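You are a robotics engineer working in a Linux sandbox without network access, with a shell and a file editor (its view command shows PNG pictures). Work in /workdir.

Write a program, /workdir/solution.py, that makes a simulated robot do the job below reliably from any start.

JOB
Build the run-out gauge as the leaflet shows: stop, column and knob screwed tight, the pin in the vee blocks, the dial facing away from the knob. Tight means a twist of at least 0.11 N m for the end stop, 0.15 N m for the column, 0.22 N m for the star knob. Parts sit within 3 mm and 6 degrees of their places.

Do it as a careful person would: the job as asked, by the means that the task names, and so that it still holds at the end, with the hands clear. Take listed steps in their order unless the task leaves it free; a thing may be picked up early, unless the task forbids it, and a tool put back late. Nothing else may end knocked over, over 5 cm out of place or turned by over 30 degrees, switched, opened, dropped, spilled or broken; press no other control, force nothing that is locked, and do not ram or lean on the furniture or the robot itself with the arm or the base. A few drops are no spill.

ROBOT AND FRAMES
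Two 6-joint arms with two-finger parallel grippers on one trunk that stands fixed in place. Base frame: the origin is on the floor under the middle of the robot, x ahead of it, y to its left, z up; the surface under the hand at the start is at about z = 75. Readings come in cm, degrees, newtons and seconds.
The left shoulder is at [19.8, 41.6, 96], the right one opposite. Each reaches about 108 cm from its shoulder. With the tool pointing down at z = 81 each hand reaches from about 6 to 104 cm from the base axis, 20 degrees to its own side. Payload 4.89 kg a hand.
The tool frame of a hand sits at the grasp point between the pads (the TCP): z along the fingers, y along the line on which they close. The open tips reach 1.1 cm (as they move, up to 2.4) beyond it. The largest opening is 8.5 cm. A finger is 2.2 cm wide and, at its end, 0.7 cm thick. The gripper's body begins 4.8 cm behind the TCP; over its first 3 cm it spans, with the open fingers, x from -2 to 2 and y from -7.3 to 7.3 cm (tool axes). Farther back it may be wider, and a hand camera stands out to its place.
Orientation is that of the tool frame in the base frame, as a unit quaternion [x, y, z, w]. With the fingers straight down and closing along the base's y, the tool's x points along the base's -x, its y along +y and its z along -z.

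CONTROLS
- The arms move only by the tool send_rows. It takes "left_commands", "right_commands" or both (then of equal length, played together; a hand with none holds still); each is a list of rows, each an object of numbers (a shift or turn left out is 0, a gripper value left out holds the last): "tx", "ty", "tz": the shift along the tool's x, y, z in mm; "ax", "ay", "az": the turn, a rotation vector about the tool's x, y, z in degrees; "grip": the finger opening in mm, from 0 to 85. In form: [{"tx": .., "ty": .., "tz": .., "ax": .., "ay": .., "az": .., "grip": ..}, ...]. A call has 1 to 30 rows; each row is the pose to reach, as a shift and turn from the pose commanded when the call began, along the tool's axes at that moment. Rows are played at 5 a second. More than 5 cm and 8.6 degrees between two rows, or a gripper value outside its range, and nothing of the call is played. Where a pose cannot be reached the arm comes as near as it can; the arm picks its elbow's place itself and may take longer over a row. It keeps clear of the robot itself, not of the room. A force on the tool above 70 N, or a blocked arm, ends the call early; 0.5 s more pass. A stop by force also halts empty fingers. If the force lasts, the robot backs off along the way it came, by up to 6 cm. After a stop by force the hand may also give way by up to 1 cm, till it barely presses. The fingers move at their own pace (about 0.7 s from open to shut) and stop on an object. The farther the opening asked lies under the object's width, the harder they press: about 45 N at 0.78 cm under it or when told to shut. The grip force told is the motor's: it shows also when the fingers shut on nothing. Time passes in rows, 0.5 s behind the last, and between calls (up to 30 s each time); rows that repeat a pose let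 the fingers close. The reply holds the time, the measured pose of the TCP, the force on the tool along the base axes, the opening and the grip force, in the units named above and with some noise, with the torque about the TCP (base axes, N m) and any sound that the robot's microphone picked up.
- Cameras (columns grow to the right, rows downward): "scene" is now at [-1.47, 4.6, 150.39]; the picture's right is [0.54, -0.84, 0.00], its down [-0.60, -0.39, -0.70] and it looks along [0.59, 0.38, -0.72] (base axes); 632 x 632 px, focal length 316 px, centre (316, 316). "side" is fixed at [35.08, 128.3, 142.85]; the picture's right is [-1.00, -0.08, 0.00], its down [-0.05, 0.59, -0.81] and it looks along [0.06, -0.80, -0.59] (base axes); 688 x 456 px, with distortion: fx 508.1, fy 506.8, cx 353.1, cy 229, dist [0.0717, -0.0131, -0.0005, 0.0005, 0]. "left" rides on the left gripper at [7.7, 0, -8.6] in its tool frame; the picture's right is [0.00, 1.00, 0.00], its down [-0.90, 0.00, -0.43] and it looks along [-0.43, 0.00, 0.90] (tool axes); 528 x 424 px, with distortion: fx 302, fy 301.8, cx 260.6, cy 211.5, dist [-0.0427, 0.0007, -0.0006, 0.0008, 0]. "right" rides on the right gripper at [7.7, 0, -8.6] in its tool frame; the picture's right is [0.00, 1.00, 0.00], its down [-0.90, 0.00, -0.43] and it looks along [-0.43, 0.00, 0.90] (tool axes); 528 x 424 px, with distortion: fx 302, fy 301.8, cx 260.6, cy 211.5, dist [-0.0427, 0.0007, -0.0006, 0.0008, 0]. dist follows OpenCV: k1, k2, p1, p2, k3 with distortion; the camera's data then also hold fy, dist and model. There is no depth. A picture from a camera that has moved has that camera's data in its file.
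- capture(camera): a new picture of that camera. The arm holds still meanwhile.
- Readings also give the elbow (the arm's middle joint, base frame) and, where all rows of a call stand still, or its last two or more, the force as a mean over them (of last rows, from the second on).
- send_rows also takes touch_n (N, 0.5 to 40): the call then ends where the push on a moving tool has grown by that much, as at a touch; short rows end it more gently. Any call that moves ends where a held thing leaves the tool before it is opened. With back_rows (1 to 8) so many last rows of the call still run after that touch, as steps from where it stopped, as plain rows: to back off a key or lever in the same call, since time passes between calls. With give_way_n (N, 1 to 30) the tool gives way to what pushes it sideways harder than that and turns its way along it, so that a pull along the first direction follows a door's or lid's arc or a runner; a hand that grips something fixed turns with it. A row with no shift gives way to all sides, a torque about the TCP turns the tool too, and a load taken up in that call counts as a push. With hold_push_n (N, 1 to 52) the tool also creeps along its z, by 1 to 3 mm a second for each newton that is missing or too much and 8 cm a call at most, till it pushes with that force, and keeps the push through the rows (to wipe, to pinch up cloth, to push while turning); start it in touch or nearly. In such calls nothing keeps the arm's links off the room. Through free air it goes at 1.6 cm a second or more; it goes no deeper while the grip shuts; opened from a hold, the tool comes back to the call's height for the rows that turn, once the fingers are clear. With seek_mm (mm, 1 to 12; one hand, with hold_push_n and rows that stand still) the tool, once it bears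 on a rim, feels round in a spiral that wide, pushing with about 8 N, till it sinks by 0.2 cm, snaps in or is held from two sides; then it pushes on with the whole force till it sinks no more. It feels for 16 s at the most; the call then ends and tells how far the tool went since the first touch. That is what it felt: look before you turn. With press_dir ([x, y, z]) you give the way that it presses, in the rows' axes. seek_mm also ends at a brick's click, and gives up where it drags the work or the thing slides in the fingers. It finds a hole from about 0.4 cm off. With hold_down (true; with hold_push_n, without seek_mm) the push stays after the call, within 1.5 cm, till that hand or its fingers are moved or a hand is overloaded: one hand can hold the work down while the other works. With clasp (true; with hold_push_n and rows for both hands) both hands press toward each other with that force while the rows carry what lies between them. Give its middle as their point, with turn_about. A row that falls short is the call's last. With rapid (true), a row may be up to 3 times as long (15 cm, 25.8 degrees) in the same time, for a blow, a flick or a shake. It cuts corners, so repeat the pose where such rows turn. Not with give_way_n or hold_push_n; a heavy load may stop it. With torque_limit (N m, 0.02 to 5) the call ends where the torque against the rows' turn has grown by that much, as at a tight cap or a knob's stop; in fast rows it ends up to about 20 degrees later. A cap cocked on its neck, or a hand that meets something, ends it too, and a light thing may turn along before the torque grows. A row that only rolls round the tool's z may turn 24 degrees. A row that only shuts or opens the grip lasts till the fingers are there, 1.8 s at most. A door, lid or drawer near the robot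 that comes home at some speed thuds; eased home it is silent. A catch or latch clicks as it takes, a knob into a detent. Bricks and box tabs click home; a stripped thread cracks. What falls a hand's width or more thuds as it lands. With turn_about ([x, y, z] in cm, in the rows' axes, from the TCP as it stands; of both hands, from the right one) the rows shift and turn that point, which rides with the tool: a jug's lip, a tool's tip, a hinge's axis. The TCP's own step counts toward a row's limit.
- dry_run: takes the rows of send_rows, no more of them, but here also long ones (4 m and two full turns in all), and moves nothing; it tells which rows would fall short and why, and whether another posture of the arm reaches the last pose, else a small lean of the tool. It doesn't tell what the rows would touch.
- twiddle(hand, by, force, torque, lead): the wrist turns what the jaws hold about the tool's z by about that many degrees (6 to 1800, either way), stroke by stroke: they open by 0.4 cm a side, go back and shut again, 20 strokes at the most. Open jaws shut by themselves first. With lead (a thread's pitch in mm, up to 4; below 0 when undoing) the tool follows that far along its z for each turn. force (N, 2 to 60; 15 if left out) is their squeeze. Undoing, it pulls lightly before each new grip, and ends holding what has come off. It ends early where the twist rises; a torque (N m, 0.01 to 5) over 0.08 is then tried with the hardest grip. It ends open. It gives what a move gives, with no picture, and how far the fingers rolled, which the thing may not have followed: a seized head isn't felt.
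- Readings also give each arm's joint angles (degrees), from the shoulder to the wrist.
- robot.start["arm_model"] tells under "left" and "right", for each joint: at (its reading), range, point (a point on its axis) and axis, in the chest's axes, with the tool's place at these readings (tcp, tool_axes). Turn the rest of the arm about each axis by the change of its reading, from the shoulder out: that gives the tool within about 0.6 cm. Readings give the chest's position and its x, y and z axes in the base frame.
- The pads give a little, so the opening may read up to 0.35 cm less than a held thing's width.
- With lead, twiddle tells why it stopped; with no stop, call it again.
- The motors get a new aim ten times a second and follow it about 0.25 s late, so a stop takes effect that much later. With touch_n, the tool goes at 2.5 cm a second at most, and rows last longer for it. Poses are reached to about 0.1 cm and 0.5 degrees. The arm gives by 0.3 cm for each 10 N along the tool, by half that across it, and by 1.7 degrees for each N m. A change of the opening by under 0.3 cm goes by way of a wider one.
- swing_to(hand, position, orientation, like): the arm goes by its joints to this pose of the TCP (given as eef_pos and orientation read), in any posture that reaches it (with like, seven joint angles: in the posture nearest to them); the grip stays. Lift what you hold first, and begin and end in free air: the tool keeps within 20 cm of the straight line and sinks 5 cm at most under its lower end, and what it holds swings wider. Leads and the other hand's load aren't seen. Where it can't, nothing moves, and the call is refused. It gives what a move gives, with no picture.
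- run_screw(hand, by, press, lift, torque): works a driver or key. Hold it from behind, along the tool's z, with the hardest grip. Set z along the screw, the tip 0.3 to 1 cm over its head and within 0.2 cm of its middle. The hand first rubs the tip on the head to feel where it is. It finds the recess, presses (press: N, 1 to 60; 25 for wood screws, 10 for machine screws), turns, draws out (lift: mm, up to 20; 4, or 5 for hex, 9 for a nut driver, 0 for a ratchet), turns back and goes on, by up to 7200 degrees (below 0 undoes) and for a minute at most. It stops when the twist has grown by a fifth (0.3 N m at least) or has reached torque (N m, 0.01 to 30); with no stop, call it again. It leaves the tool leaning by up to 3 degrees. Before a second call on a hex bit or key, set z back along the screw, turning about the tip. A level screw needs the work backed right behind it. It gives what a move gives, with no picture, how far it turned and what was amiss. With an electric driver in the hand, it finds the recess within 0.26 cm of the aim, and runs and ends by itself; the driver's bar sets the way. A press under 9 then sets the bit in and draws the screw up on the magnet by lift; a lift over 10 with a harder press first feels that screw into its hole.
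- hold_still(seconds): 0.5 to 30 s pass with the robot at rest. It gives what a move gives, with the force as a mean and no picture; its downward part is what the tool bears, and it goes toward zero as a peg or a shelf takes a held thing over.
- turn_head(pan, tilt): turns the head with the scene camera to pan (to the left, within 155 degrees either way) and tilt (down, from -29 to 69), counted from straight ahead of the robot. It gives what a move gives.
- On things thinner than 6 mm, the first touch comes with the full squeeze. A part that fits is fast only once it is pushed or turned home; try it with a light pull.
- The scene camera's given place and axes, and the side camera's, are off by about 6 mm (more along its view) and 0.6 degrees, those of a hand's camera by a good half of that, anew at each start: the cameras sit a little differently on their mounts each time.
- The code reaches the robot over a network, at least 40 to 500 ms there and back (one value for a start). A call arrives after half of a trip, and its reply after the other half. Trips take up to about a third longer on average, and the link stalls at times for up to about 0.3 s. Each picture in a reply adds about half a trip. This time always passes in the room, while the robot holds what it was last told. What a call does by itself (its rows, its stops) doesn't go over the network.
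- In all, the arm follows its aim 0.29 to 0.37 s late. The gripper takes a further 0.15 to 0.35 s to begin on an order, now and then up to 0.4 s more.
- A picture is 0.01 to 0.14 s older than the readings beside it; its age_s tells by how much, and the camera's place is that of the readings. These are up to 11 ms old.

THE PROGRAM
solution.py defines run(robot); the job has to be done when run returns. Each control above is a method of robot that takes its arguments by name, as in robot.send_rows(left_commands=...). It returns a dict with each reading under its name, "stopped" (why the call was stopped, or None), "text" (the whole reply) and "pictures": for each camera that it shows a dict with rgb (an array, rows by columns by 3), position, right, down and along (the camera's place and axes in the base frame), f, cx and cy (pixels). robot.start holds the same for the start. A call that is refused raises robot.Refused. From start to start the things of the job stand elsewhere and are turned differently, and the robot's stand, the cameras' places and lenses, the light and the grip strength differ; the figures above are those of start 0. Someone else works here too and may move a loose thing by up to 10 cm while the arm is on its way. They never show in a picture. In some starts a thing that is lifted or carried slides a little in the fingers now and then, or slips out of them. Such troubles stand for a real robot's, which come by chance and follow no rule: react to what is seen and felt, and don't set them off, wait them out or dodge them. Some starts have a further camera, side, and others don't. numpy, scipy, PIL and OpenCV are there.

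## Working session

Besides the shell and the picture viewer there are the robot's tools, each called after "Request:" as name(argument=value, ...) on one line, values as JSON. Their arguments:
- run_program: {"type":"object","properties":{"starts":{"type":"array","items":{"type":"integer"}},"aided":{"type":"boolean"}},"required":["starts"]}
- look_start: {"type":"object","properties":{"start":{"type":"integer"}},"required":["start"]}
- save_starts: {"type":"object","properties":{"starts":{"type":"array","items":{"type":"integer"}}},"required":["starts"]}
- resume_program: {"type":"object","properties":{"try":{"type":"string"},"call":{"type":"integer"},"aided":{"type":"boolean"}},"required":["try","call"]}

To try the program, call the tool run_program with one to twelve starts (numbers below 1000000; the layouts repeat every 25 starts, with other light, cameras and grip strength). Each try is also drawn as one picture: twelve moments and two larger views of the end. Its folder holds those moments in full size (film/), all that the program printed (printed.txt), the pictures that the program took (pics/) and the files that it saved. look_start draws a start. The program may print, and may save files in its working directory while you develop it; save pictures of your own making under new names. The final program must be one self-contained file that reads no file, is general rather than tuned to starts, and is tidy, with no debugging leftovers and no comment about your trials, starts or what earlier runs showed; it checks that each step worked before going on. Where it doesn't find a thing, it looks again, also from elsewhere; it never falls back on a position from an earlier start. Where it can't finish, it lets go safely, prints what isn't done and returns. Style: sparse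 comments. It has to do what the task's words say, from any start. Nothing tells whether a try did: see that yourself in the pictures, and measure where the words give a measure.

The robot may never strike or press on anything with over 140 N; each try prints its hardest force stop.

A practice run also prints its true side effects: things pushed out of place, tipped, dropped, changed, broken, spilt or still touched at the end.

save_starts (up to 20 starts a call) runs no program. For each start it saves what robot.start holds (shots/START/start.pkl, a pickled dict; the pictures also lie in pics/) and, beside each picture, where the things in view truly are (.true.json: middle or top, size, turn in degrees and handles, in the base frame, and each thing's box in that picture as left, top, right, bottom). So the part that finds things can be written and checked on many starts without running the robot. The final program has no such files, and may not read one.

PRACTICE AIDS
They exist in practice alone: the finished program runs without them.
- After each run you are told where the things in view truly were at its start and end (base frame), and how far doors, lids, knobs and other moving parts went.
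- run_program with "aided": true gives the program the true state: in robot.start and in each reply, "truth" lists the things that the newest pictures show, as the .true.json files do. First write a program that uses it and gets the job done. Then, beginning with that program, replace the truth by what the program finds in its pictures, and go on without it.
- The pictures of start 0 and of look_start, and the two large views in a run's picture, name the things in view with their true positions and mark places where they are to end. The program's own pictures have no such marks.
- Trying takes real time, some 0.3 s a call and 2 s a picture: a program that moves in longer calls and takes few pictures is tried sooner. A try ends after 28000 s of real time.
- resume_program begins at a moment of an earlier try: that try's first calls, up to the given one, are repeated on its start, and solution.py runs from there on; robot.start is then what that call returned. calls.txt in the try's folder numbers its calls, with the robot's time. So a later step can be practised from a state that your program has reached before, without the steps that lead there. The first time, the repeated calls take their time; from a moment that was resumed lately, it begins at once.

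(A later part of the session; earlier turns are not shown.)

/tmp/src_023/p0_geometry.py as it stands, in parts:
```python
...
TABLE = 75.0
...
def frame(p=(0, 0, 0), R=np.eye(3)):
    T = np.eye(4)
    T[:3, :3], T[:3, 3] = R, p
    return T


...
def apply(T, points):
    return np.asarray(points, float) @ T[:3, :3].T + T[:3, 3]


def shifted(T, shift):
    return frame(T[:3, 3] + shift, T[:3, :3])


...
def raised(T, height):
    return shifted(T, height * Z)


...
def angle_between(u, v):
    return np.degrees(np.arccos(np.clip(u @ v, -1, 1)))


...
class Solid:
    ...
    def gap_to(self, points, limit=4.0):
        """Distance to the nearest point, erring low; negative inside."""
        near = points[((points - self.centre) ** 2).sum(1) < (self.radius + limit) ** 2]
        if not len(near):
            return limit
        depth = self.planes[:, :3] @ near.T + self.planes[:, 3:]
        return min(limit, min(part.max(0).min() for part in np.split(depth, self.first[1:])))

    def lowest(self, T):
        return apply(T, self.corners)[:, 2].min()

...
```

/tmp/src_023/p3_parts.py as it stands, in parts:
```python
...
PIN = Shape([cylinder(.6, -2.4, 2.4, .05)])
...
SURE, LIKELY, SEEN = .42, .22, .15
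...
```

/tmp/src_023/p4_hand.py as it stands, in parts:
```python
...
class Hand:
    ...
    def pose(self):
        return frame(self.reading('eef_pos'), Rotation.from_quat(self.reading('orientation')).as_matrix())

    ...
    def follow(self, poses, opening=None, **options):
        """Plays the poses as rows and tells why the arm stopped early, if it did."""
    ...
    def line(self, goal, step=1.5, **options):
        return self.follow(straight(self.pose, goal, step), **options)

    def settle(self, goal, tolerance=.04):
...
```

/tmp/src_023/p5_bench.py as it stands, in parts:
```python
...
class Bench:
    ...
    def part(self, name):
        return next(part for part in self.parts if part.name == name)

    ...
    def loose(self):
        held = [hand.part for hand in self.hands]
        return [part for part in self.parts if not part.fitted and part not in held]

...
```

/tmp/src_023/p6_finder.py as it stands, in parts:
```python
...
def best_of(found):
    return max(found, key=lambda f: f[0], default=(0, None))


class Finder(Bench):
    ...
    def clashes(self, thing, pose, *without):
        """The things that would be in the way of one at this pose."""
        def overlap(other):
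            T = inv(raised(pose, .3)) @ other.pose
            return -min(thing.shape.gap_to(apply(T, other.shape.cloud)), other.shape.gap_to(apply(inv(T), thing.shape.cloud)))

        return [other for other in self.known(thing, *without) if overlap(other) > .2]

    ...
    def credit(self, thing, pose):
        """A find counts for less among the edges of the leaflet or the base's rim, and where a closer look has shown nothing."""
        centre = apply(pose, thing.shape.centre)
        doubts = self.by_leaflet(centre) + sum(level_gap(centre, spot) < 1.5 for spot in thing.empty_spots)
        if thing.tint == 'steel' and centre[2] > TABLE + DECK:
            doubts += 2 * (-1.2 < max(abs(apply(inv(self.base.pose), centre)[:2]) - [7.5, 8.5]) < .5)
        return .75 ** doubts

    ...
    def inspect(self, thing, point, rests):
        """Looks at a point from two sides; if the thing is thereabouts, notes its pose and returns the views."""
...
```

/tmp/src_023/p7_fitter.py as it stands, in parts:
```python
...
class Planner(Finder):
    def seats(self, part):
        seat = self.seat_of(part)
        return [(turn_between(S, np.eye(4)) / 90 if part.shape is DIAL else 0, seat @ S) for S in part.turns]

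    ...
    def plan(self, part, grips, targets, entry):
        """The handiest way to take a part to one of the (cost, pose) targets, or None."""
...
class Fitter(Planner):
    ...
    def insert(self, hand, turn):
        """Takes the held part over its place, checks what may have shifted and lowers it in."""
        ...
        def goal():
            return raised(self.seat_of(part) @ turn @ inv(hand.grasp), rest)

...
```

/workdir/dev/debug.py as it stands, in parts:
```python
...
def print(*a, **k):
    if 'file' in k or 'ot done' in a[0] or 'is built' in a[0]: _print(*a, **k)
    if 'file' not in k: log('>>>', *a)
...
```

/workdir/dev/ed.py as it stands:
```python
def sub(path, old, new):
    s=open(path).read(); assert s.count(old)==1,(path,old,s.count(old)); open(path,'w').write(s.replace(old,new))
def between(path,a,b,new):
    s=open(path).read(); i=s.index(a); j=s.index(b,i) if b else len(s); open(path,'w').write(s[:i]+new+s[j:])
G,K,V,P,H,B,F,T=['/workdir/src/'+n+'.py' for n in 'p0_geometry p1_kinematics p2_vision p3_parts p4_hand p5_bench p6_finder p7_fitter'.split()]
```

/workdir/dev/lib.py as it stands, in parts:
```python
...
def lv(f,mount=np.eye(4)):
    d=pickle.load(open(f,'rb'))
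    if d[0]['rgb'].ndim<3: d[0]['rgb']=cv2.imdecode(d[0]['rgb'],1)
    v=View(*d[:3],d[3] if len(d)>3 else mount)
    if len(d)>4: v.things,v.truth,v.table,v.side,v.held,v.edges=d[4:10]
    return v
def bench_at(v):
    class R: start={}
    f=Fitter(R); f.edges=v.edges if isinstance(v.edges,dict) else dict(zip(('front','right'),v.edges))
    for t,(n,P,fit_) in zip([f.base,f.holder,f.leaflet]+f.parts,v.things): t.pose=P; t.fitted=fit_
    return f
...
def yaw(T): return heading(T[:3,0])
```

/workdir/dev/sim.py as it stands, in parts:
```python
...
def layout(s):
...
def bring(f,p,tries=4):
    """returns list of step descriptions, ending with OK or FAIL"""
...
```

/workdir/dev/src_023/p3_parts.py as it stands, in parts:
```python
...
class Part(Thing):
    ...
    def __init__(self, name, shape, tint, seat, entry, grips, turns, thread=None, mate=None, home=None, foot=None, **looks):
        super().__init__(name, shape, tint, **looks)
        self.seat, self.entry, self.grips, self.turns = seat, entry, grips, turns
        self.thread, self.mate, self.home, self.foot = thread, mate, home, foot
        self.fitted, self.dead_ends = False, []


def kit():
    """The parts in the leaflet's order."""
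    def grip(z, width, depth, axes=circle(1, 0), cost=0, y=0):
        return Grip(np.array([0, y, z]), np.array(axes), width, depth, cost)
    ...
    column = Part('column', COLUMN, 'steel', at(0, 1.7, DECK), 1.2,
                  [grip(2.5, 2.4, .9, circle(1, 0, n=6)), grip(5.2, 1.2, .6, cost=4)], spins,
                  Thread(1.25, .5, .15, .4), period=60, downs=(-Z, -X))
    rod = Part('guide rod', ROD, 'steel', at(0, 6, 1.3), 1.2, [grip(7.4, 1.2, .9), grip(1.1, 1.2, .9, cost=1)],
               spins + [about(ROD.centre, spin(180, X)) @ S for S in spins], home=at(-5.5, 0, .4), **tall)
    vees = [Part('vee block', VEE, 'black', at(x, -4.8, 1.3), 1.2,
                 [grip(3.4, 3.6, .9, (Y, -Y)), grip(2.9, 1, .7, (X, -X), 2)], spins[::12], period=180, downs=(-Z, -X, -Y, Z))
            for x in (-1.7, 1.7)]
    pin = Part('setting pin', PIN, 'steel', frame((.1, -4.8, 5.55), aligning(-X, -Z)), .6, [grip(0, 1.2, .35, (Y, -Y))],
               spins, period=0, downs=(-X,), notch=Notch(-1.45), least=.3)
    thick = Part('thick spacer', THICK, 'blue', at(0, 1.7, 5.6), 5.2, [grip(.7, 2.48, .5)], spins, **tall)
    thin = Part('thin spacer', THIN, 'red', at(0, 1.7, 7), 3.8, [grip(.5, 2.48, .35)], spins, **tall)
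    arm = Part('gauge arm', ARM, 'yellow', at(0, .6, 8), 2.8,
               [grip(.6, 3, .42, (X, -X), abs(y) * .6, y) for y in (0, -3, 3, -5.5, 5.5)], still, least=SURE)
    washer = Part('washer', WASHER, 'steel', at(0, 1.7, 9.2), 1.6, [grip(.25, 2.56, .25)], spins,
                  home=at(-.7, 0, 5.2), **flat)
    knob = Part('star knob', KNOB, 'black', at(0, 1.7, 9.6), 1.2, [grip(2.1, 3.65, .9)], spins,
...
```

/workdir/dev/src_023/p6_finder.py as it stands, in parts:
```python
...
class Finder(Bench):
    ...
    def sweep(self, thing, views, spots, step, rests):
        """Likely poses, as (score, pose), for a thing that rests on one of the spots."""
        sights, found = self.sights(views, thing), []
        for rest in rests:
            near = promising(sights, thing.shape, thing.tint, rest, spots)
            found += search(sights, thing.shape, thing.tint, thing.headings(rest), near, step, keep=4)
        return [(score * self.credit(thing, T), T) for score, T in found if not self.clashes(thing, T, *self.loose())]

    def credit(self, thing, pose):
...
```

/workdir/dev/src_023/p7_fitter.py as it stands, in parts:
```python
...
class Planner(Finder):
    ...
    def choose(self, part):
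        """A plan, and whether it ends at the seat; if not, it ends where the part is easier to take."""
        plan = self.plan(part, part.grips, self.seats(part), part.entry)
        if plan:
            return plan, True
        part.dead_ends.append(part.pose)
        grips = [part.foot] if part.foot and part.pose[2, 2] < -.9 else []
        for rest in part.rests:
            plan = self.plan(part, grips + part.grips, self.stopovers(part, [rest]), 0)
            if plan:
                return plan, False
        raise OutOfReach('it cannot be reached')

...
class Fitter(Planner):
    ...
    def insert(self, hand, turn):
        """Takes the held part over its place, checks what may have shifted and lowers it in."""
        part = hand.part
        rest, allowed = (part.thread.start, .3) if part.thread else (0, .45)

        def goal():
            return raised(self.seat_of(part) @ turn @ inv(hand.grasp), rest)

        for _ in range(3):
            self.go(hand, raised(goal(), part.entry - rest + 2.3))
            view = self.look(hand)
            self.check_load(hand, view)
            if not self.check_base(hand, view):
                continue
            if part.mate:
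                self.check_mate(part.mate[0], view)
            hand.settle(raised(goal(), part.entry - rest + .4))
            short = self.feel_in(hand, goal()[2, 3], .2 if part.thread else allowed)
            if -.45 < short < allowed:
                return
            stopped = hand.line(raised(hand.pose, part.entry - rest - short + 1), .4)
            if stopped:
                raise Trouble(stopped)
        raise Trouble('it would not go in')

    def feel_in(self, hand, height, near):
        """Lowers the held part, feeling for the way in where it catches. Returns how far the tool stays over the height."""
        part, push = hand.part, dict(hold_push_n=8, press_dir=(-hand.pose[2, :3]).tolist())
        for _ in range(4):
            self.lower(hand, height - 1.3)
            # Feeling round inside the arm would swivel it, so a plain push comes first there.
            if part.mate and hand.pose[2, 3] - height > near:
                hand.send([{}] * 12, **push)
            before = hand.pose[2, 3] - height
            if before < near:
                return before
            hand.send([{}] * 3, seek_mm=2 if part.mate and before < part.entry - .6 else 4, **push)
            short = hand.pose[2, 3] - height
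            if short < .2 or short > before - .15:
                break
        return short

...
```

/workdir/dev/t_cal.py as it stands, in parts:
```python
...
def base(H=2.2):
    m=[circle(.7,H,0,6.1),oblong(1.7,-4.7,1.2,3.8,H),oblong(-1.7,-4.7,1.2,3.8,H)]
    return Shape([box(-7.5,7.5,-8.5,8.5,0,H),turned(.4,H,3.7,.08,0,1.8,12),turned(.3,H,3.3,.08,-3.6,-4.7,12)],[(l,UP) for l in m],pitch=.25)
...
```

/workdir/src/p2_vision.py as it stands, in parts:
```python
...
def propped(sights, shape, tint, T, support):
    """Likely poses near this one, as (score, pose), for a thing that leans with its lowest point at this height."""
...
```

View /workdir/pics/show.png

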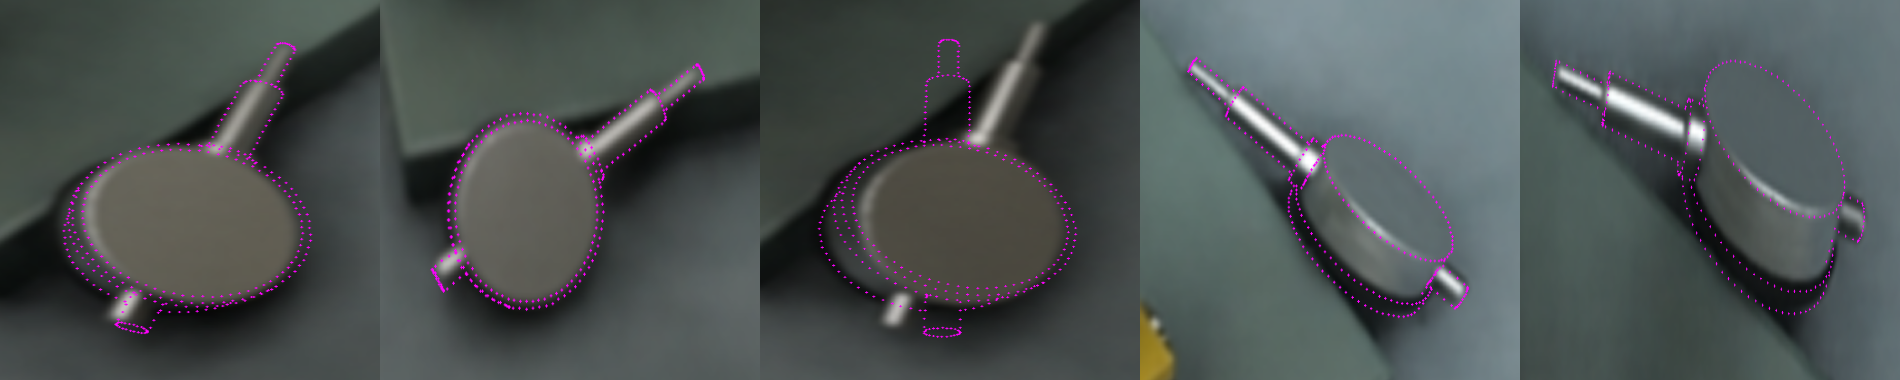

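```bash
cd /workdir && cat > /tmp/e12.py <<'E'
import sys; sys.path.insert(0,'dev')
from ed import *
sub(F,"""        return [(score * self.credit(thing, T), T) for score, T in found if not self.clashes(thing, T, *self.loose())]
""",'''        if thing in self.parts and thing.last_seen is not None and best_of(self.credible(thing, found))[0] < SURE:
            found += self.leaning(thing, sights, found)
        return self.credible(thing, found)

    def credible(self, thing, found):
        return [(score * self.credit(thing, T), T) for score, T in found if not self.clashes(thing, T, *self.loose())]

    def leaning(self, part, sights, found):
        """Poses in which a fallen part leans on something, worked out from the best poses that have it lie flat."""
        cloud = self.cloud(part)

        def room(T):
            return part.shape.gap_to(apply(inv(T), cloud))

        seeds = [T for score, T in sorted(found, key=lambda f: -f[0]) if score > .1 and room(T) < 1.5][:4]
        return [(.8 * score, T) for seed in seeds for support in {TABLE, round(part.shape.lowest(seed), 1)}
                for score, T in propped(sights, part.shape, part.tint, seed, support) if room(T) < .6]
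''')
sub(P,"""        self.fitted, self.dead_ends = False, []
""","""        self.fitted, self.dead_ends = False, []

    def leans(self):
        return all(abs(angle_between(self.pose[:3, 2], Z) - angle_between(T[:3, 2], Z)) > 5
                   for T in self.rests + [self.seat @ S for S in self.turns])
""")
sub(T,"        plan = self.plan(part, part.grips, self.seats(part), part.entry)\n","        plan = not part.leans() and self.plan(part, part.grips, self.seats(part), part.entry)\n")
# pin
sub(P,"frame((.1, -4.8, 5.55)","frame((0, -4.8, 5.55)")
sub(T,"        rest, allowed = (part.thread.start, .3) if part.thread else (0, .45)\n","        rest, allowed = (part.thread.start, .3) if part.thread else (0, .7 if part.shape is PIN else .45)\n")
sub(T,"""            hand.settle(raised(goal(), part.entry - rest + .4))
""","""            if part.shape is PIN:
                self.butt(hand, raised(goal(), part.entry + .4))
            else:
                hand.settle(raised(goal(), part.entry - rest + .4))
""")
sub(T,"    def feel_in(self",'''    def butt(self, hand, pose):
        """Brings the held pin down clear of the end stop and slides it up to that."""
        away = self.base.pose[:3, 0]
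        hand.settle(shifted(pose, .35 * away))
        hand.line(shifted(pose, -.35 * away), .04, touch_n=3.5)
        hand.follow([shifted(hand.pose, .08 * away)] * 2)

    def feel_in(self''')
E
python3 /tmp/e12.py; for d in runs/02[013]_start*; do awk '/==== PART setting pin/{f=1} /==== PART thick/{f=0} f' $d/log.txt | grep "lowered" | head -1 | awk '{printf "%s ", $NF}'; done; echo
cat > /tmp/t11.py <<'E'
exec(open('/workdir/dev/sim.py').read())
def P(T): return None if T is None else '(%.2f %.2f %.2f y%.1f up%s)'%(*T[:3,3],yaw(T),T[2,:3].round(2))
g=layout(4)
for ns,pt in (([80,81],[30.9,31.5]),([83,84],[33.7,37.2]),([86,87],[38.1,41.5]),([89,90],[37.8,37]),([91,92],[64.5,43.9])):
    views=[lv(f'runs/023_start29/v{n:03d}.pkl') for n in ns]; f=bench_at(views[0]); p=f.parts[-1]; p.pose=None; p.last_seen=np.r_[pt,80]
    it=iter(views); f.look_anyhow=lambda *a,**k: next(it); t0=time.time()
    r=f.inspect(p,np.r_[pt,80],p.rests); print(ns,bool(r),P(p.pose),'%.0fs'%(time.time()-t0))
    if r:
        for a,b in zip([g.base]+g.parts,[f.base]+f.parts): a.pose=b.pose; a.fitted=getattr(b,'fitted',0)
        print('   ',g.parts[-1].leans(),bring(g,g.parts[-1],1))
E
python3 /tmp/t11.py; python3 /tmp/t6.py | grep -v "^   " | cut -c1-110
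```

```text
-0.03 -0.07 0.09 0.30 -0.02 -0.05 -0.08 -0.02 -0.05 -0.09 -0.03 0.30 -0.17 0.04 -0.05 0.24 -0.18 0.05 0.47 0.02 -0.03 -0.06 0.00 -0.11 0.11 
[80, 81] True (33.71 37.93 76.06 y110.4 up[ 0.62 -0.13  0.78]) 5s
    True ['drag r0 w0.4', 'LOOP']
[83, 84] True (33.66 37.94 75.99 y94.0 up[0.6  0.03 0.8 ]) 6s
    True ['drag r15 w0.7', 'LOOP']
[86, 87] True (33.65 36.99 77.54 y-72.6 up[-0.62 -0.12 -0.77]) 8s
    True ['drag r15 w0.1', 'LOOP']
[89, 90] True (33.70 37.09 77.48 y-72.3 up[-0.47 -0.16 -0.87]) 8s
    True ['drag r15 w0.4', 'LOOP']
[91, 92] False None 3s
021_start19 [52, 53] vee block True (73.11 10.97 76.80 y19.6 up[-0.  1. -0.]) on seat False base (72.11 -9.97 
021_start23 [28, 29] column True (44.80 43.12 77.50 y47.1 up[0. 0. 1.]) on seat True base (45.06 44.18 74.96 y
021_start23 [32, 33] column True (43.86 44.46 77.50 y6.9 up[0. 0. 1.]) on seat True base (45.06 44.18 74.96 y6
021_start23 [36, 37] column True (43.55 44.42 77.50 y9.2 up[0. 0. 1.]) on seat True base (45.06 44.18 74.96 y6
021_start8 [48, 49] setting pin True (63.36 42.14 75.60 y108.9 up[1. 0. 0.]) on seat False base (53.58 45.66 7
021_start8 [52, 53] setting pin True (63.73 42.19 75.60 y109.3 up[1. 0. 0.]) on seat False base (53.58 45.66 7
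021_start8 [62, 63] setting pin True (63.36 42.06 75.60 y109.1 up[1. 0. 0.]) on seat False base (53.58 45.66 7
```

```bash
cd /workdir && awk '/==== PART dial/{f=1} f' runs/023_start32/log.txt | cut -c1-190 | grep -v "^.\{12\}  view" | head -48
```

```text
 378   1048 ==== PART dial indicator (35.92 17.69 75.00 y42.0 t0.0) seat (41.16 48.29 87.41 y-154.9 t90.0) cpu 42
 378   1048   plan right grip 0 tilt 45 (35.40 18.26 77.47 y-48.0 t135.0) seat (41.09 49.77 87.41 y-19.9 t90.0)
 411   1108   base (42.90 44.68 75.01 y-154.9 t0.0) -> (42.85 44.73 74.70 y-154.2 t0.0)
 411   1108 CAL right 10 [ 0.11 -0.27 -0.29] [ 0.49  0.28 -0.44] (42.85 44.73 74.70 y-154.2 t0.0)
 412   1112 >>> With the dial indicator: the arm fell short.
 418   1120   sweep dial indicator [74, 75] ['0.35 (35.67 17.59 75.00 y38.7 t0.0)', '0.30 (35.90 17.47 75.00 y-135.9 t0.0)', '0.26 (35.67 17.59 75.00 y-172.3 t0.0)']
 418   1120   inspect dial indicator [35.92 17.69 75.  ] True (35.67 17.59 75.00 y38.7 t0.0)
 418   1120   plan right grip 0 tilt 45 (35.19 18.19 77.47 y128.7 t135.0) seat (40.37 49.75 87.10 y25.8 t90.0)
 421   1130   nearby dial indicator r 1.2 score 0.52 0.52 (35.67 17.59 75.00 y38.7 t0.0) -> (35.67 17.89 75.00 y42.5 t0.0) 
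 421   1130   plan right grip 0 tilt 45 (35.15 18.46 77.47 y132.5 t135.0) seat (40.37 49.75 87.10 y25.8 t90.0)
 423   1136     send_rows {'touch_n': 8} |  | pos [34.95, 18.7, 77.83] F [0.3, -0.3, 0.4] M [0.0, 0.01, 0.01] gap 5.85
 425   1139   took dial indicator gap 4.40 F [-0.3  0.3  0.5] grip 28.7
 429   1146   load [0.03 0.   0.2 ] turn 0.0 gap 4.40 score 0.54 
 429   1146   base score 0.00 exposure 0.03 True
 429   1146   mate (40.72 49.03 82.70 y100.8 t0.0) -> (40.66 49.13 82.70 y100.8 t0.0) 
 435   1160     send_rows {'touch_n': 3.5} |  | pos [41.39, 47.54, 88.44] F [0.2, 0.4, -0.5] M [-0.01, 0.01, -0.01] gap 4.4
 436   1161     send_rows {'touch_n': 3.5} | row 3 (right): TOUCH | pos [41.39, 47.53, 88.44] F [0.7, 0.3, 1.2] M [-0.01, -0.01, 0.01] gap 4.4
 436   1161   lowered (40.25 49.87 87.57 y25.9 t90.3) short 0.45
 437   1164     send_rows {'hold_push_n': 8, 'press_dir': [-0.71, 0.0, 0.7]} |  | pos [41.4, 47.53, 88.42] F [-0.3, -0.1, 7.0] M [0.05, 0.05, 0.02] gap 4.4
 437   1164   felt 0.43
 437   1164   inserted (40.26 49.88 87.56 y25.9 t90.6) seat (41.01 48.41 87.10 y-154.2 t90.0)
 441   1170   confirm dial indicator [78] score 0.60 (40.26 49.88 87.10 y25.8 t90.0) -> (40.16 50.02 87.10 y26.5 t90.0) 
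 441   1170   stroke left tilt 0 (40.61 49.16 89.62 y-154.2 t180.0) -> (41.40 49.45 87.10 y-64.2 t90.0)
 446   1187   confirm dial indicator [79] score 0.55 (40.26 49.88 87.10 y25.8 t90.0) -> (40.51 49.74 87.10 y25.9 t90.0) 
 446   1187   stroke left tilt 0 (40.86 49.02 89.62 y-154.1 t180.0) -> (40.09 48.68 87.10 y115.9 t90.0)
 448   1192     send_rows {'touch_n': 8} |  | pos [40.9, 48.98, 90.02] F [-0.6, -0.8, -0.5] M [0.01, -0.01, 0.01] gap 2.93
 451   1196   took dial indicator gap 1.59 F [-0.8  0.7  0.6] grip 28.7
 460   1211   confirm dial indicator [80] score 0.53 (40.08 48.72 87.10 y115.9 t90.0) -> (40.09 48.71 87.10 y116.0 t90.0) 
 460   1211   stroke left tilt 0 (40.80 49.07 89.62 y-64.1 t180.0) -> (40.52 48.30 87.10 y160.8 t90.0)
 463   1215   confirm dial indicator [81] score 0.51 (40.08 48.72 87.10 y115.9 t90.0) -> (40.09 48.71 87.10 y115.7 t90.0) 
 463   1215   stroke left tilt 0 (40.81 49.06 89.62 y-64.3 t180.0) -> (40.52 48.30 87.10 y160.8 t90.0)
 465   1220     send_rows {'touch_n': 8} |  | pos [40.81, 49.01, 90.07] F [0.3, -0.4, 0.7] M [0.0, -0.03, 0.01] gap 2.98
 467   1222   took dial indicator gap 1.59 F [ 0.4 -0.3  1.6] grip 28.9
 473   1232   confirm dial indicator [82] score 0.56 (40.52 48.29 87.10 y160.8 t90.0) -> (40.51 48.25 87.10 y161.3 t90.0) 
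 473   1232   stroke left tilt 0 (40.79 49.04 89.62 y-19.2 t180.0) -> (40.82 48.25 87.10 y-176.7 t90.0)
 476   1235   confirm dial indicator [83] score 0.56 (40.52 48.29 87.10 y160.8 t90.0) -> (40.51 48.28 87.10 y161.1 t90.0) 
 476   1235   stroke left tilt 0 (40.77 49.04 89.62 y-18.9 t180.0) -> (40.81 48.24 87.10 y-176.6 t90.0)
 478   1240     send_rows {'touch_n': 8} |  | pos [40.73, 49.0, 90.12] F [0.4, -0.3, -0.4] M [0.02, 0.01, 0.02] gap 3.04
 480   1242   took dial indicator gap 1.59 F [-0.7 -0.7  0.5] grip 29.1
 485   1249   confirm dial indicator [84] score 0.64 (40.82 48.24 87.10 y-176.6 t90.0) -> (40.83 48.22 87.10 y-177.2 t90.0) 
 485   1249   stroke left tilt 0 (40.78 49.04 89.62 y3.4 t180.0) -> (40.97 48.27 87.10 y-165.4 t90.0)
 488   1252   confirm dial indicator [85] score 0.54 (40.82 48.24 87.10 y-176.6 t90.0) -> (40.78 48.22 87.10 y-176.6 t90.0) 
 488   1252   stroke left tilt 0 (40.73 49.02 89.62 y3.4 t180.0) -> (40.95 48.26 87.10 y-165.4 t90.0)
 490   1257     send_rows {'touch_n': 8} |  | pos [40.73, 48.9, 90.07] F [-1.1, -1.2, -0.4] M [0.0, -0.02, 0.04] gap 2.99
 494   1262   took dial indicator gap 1.60 F [ 0.2 -0.3  0.3] grip 28.9
 499   1268   confirm dial indicator [86] score 0.58 (40.93 48.28 87.10 y-165.4 t90.0) -> (40.97 48.23 87.10 y-165.0 t90.0) 
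 499   1268   stroke left tilt 0 (40.73 49.06 89.62 y-165.4 t180.0) -> (41.11 48.33 87.10 y-154.2 t90.0)
 503   1276   confirm dial indicator [87] score 0.50 (40.93 48.28 87.10 y-165.4 t90.0) -> (41.22 48.29 87.10 y-165.5 t90.0) 
```

```bash
cd /workdir && ls -la . src dev | head -100 && wc -l src/*.py
```

```text
.:
total 152
drwxr-xr-x  8 agent agent   4096 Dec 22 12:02 .
drwxr-xr-x 22 root  root    4096 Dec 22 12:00 ..
-rw-r--r--  1 agent agent    243 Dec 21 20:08 build.py
drwxr-xr-x  3 agent agent   4096 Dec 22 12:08 dev
drwxr-xr-x  2 agent agent   4096 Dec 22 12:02 pics
-rw-r--r--  1 agent agent   1377 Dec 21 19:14 plot_layouts.py
drwxr-xr-x 94 agent agent   4096 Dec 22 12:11 runs
drwxr-xr-x 27 agent agent   4096 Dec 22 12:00 shots
-rw-r--r--  1 agent agent 108118 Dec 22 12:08 solution.py
drwxr-xr-x  2 agent agent   4096 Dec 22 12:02 src
drwxr-xr-x  3 agent agent   4096 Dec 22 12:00 start0
-rw-r--r--  1 agent agent    285 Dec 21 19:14 tools_truth.py

dev:
total 216
drwxr-xr-x 3 agent agent 4096 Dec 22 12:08 .
drwxr-xr-x 8 agent agent 4096 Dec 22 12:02 ..
-rw-r--r-- 1 agent agent  278 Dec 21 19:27 cal5L.pkl
-rw-r--r-- 1 agent agent  853 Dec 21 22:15 col.py
-rw-r--r-- 1 agent agent  675 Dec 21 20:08 collect1.py
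-rw-r--r-- 1 agent agent 1588 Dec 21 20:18 collect2.py
-rw-r--r-- 1 agent agent 7077 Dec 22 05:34 debug.py
-rw-r--r-- 1 agent agent  419 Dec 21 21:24 ed.py
-rw-r--r-- 1 agent agent  901 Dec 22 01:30 end.py
-rw-r--r-- 1 agent agent 4805 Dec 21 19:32 exp0.py
-rw-r--r-- 1 agent agent 1593 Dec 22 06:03 exp_part.py
-rw-r--r-- 1 agent agent 1354 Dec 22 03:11 exp_thread.py
-rw-r--r-- 1 agent agent  870 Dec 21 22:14 found.py
-rw-r--r-- 1 agent agent 4126 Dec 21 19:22 kin0.py
-rw-r--r-- 1 agent agent 1664 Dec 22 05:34 lib.py
-rw-r--r-- 1 agent agent 1842 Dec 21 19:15 lib0.py
-rw-r--r-- 1 agent agent  564 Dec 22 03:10 series.py
-rw-r--r-- 1 agent agent  781 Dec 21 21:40 show.py
-rw-r--r-- 1 agent agent 3178 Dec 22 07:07 sim.py
drwxr-xr-x 2 agent agent 4096 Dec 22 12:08 src_023
-rw-r--r-- 1 agent agent 1191 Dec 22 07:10 stress.py
-rw-r--r-- 1 agent agent 1081 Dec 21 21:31 t_base.py
-rw-r--r-- 1 agent agent 1026 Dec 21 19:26 t_cal.py
-rw-r--r-- 1 agent agent 1340 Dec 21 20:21 t_cal2.py
-rw-r--r-- 1 agent agent 1829 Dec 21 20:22 t_cal3.py
-rw-r--r-- 1 agent agent 1138 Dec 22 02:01 t_cal4.py
-rw-r--r-- 1 agent agent 1555 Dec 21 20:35 t_col.py
-rw-r--r-- 1 agent agent 1845 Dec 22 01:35 t_conf.py
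-rw-r--r-- 1 agent agent 1494 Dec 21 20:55 t_dial.py
-rw-r--r-- 1 agent agent 1256 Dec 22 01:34 t_dial2.py
-rw-r--r-- 1 agent agent 1873 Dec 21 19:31 t_geo.py
-rw-r--r-- 1 agent agent 1097 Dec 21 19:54 t_leaf.py
-rw-r--r-- 1 agent agent  476 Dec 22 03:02 t_leaf2.py
-rw-r--r-- 1 agent agent 1214 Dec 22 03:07 t_leaf3.py
-rw-r--r-- 1 agent agent 1359 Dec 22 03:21 t_near.py
-rw-r--r-- 1 agent agent  571 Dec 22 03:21 t_near.sh
-rw-r--r-- 1 agent agent 1604 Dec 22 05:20 t_parts.py
-rw-r--r-- 1 agent agent  800 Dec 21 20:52 t_pin.py
-rw-r--r-- 1 agent agent  407 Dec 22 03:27 t_plan.py
-rw-r--r-- 1 agent agent  568 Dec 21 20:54 t_reach.py
-rw-r--r-- 1 agent agent  766 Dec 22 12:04 t_rests.py
-rw-r--r-- 1 agent agent 1264 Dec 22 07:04 t_roam.py
-rw-r--r-- 1 agent agent 1203 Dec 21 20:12 t_scene.py
-rw-r--r-- 1 agent agent  690 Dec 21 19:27 t_side.py
-rw-r--r-- 1 agent agent 1964 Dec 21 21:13 t_survey.py
-rw-r--r-- 1 agent agent  819 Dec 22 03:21 t_x.py
-rw-r--r-- 1 agent agent 1208 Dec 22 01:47 t_y.py
-rw-r--r-- 1 agent agent  773 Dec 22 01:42 t_z.py
-rw-r--r-- 1 agent agent 6630 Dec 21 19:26 vis0.py
-rw-r--r-- 1 agent agent 2137 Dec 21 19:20 vw.py

src:
total 128
drwxr-xr-x 2 agent agent  4096 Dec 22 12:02 .
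drwxr-xr-x 8 agent agent  4096 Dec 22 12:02 ..
-rw-r--r-- 1 agent agent  5675 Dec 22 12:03 p0_geometry.py
-rw-r--r-- 1 agent agent  8761 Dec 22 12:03 p1_kinematics.py
-rw-r--r-- 1 agent agent 21900 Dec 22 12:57 p2_vision.py
-rw-r--r-- 1 agent agent  8887 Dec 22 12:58 p3_parts.py
-rw-r--r-- 1 agent agent  3500 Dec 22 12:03 p4_hand.py
-rw-r--r-- 1 agent agent  6391 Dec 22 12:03 p5_bench.py
-rw-r--r-- 1 agent agent 19346 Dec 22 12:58 p6_finder.py
-rw-r--r-- 1 agent agent 29345 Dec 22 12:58 p7_fitter.py
   190 src/p0_geometry.py
   196 src/p1_kinematics.py
   395 src/p2_vision.py
   168 src/p3_parts.py
    94 src/p4_hand.py
   135 src/p5_bench.py
   339 src/p6_finder.py
   576 src/p7_fitter.py
  2093 total
```

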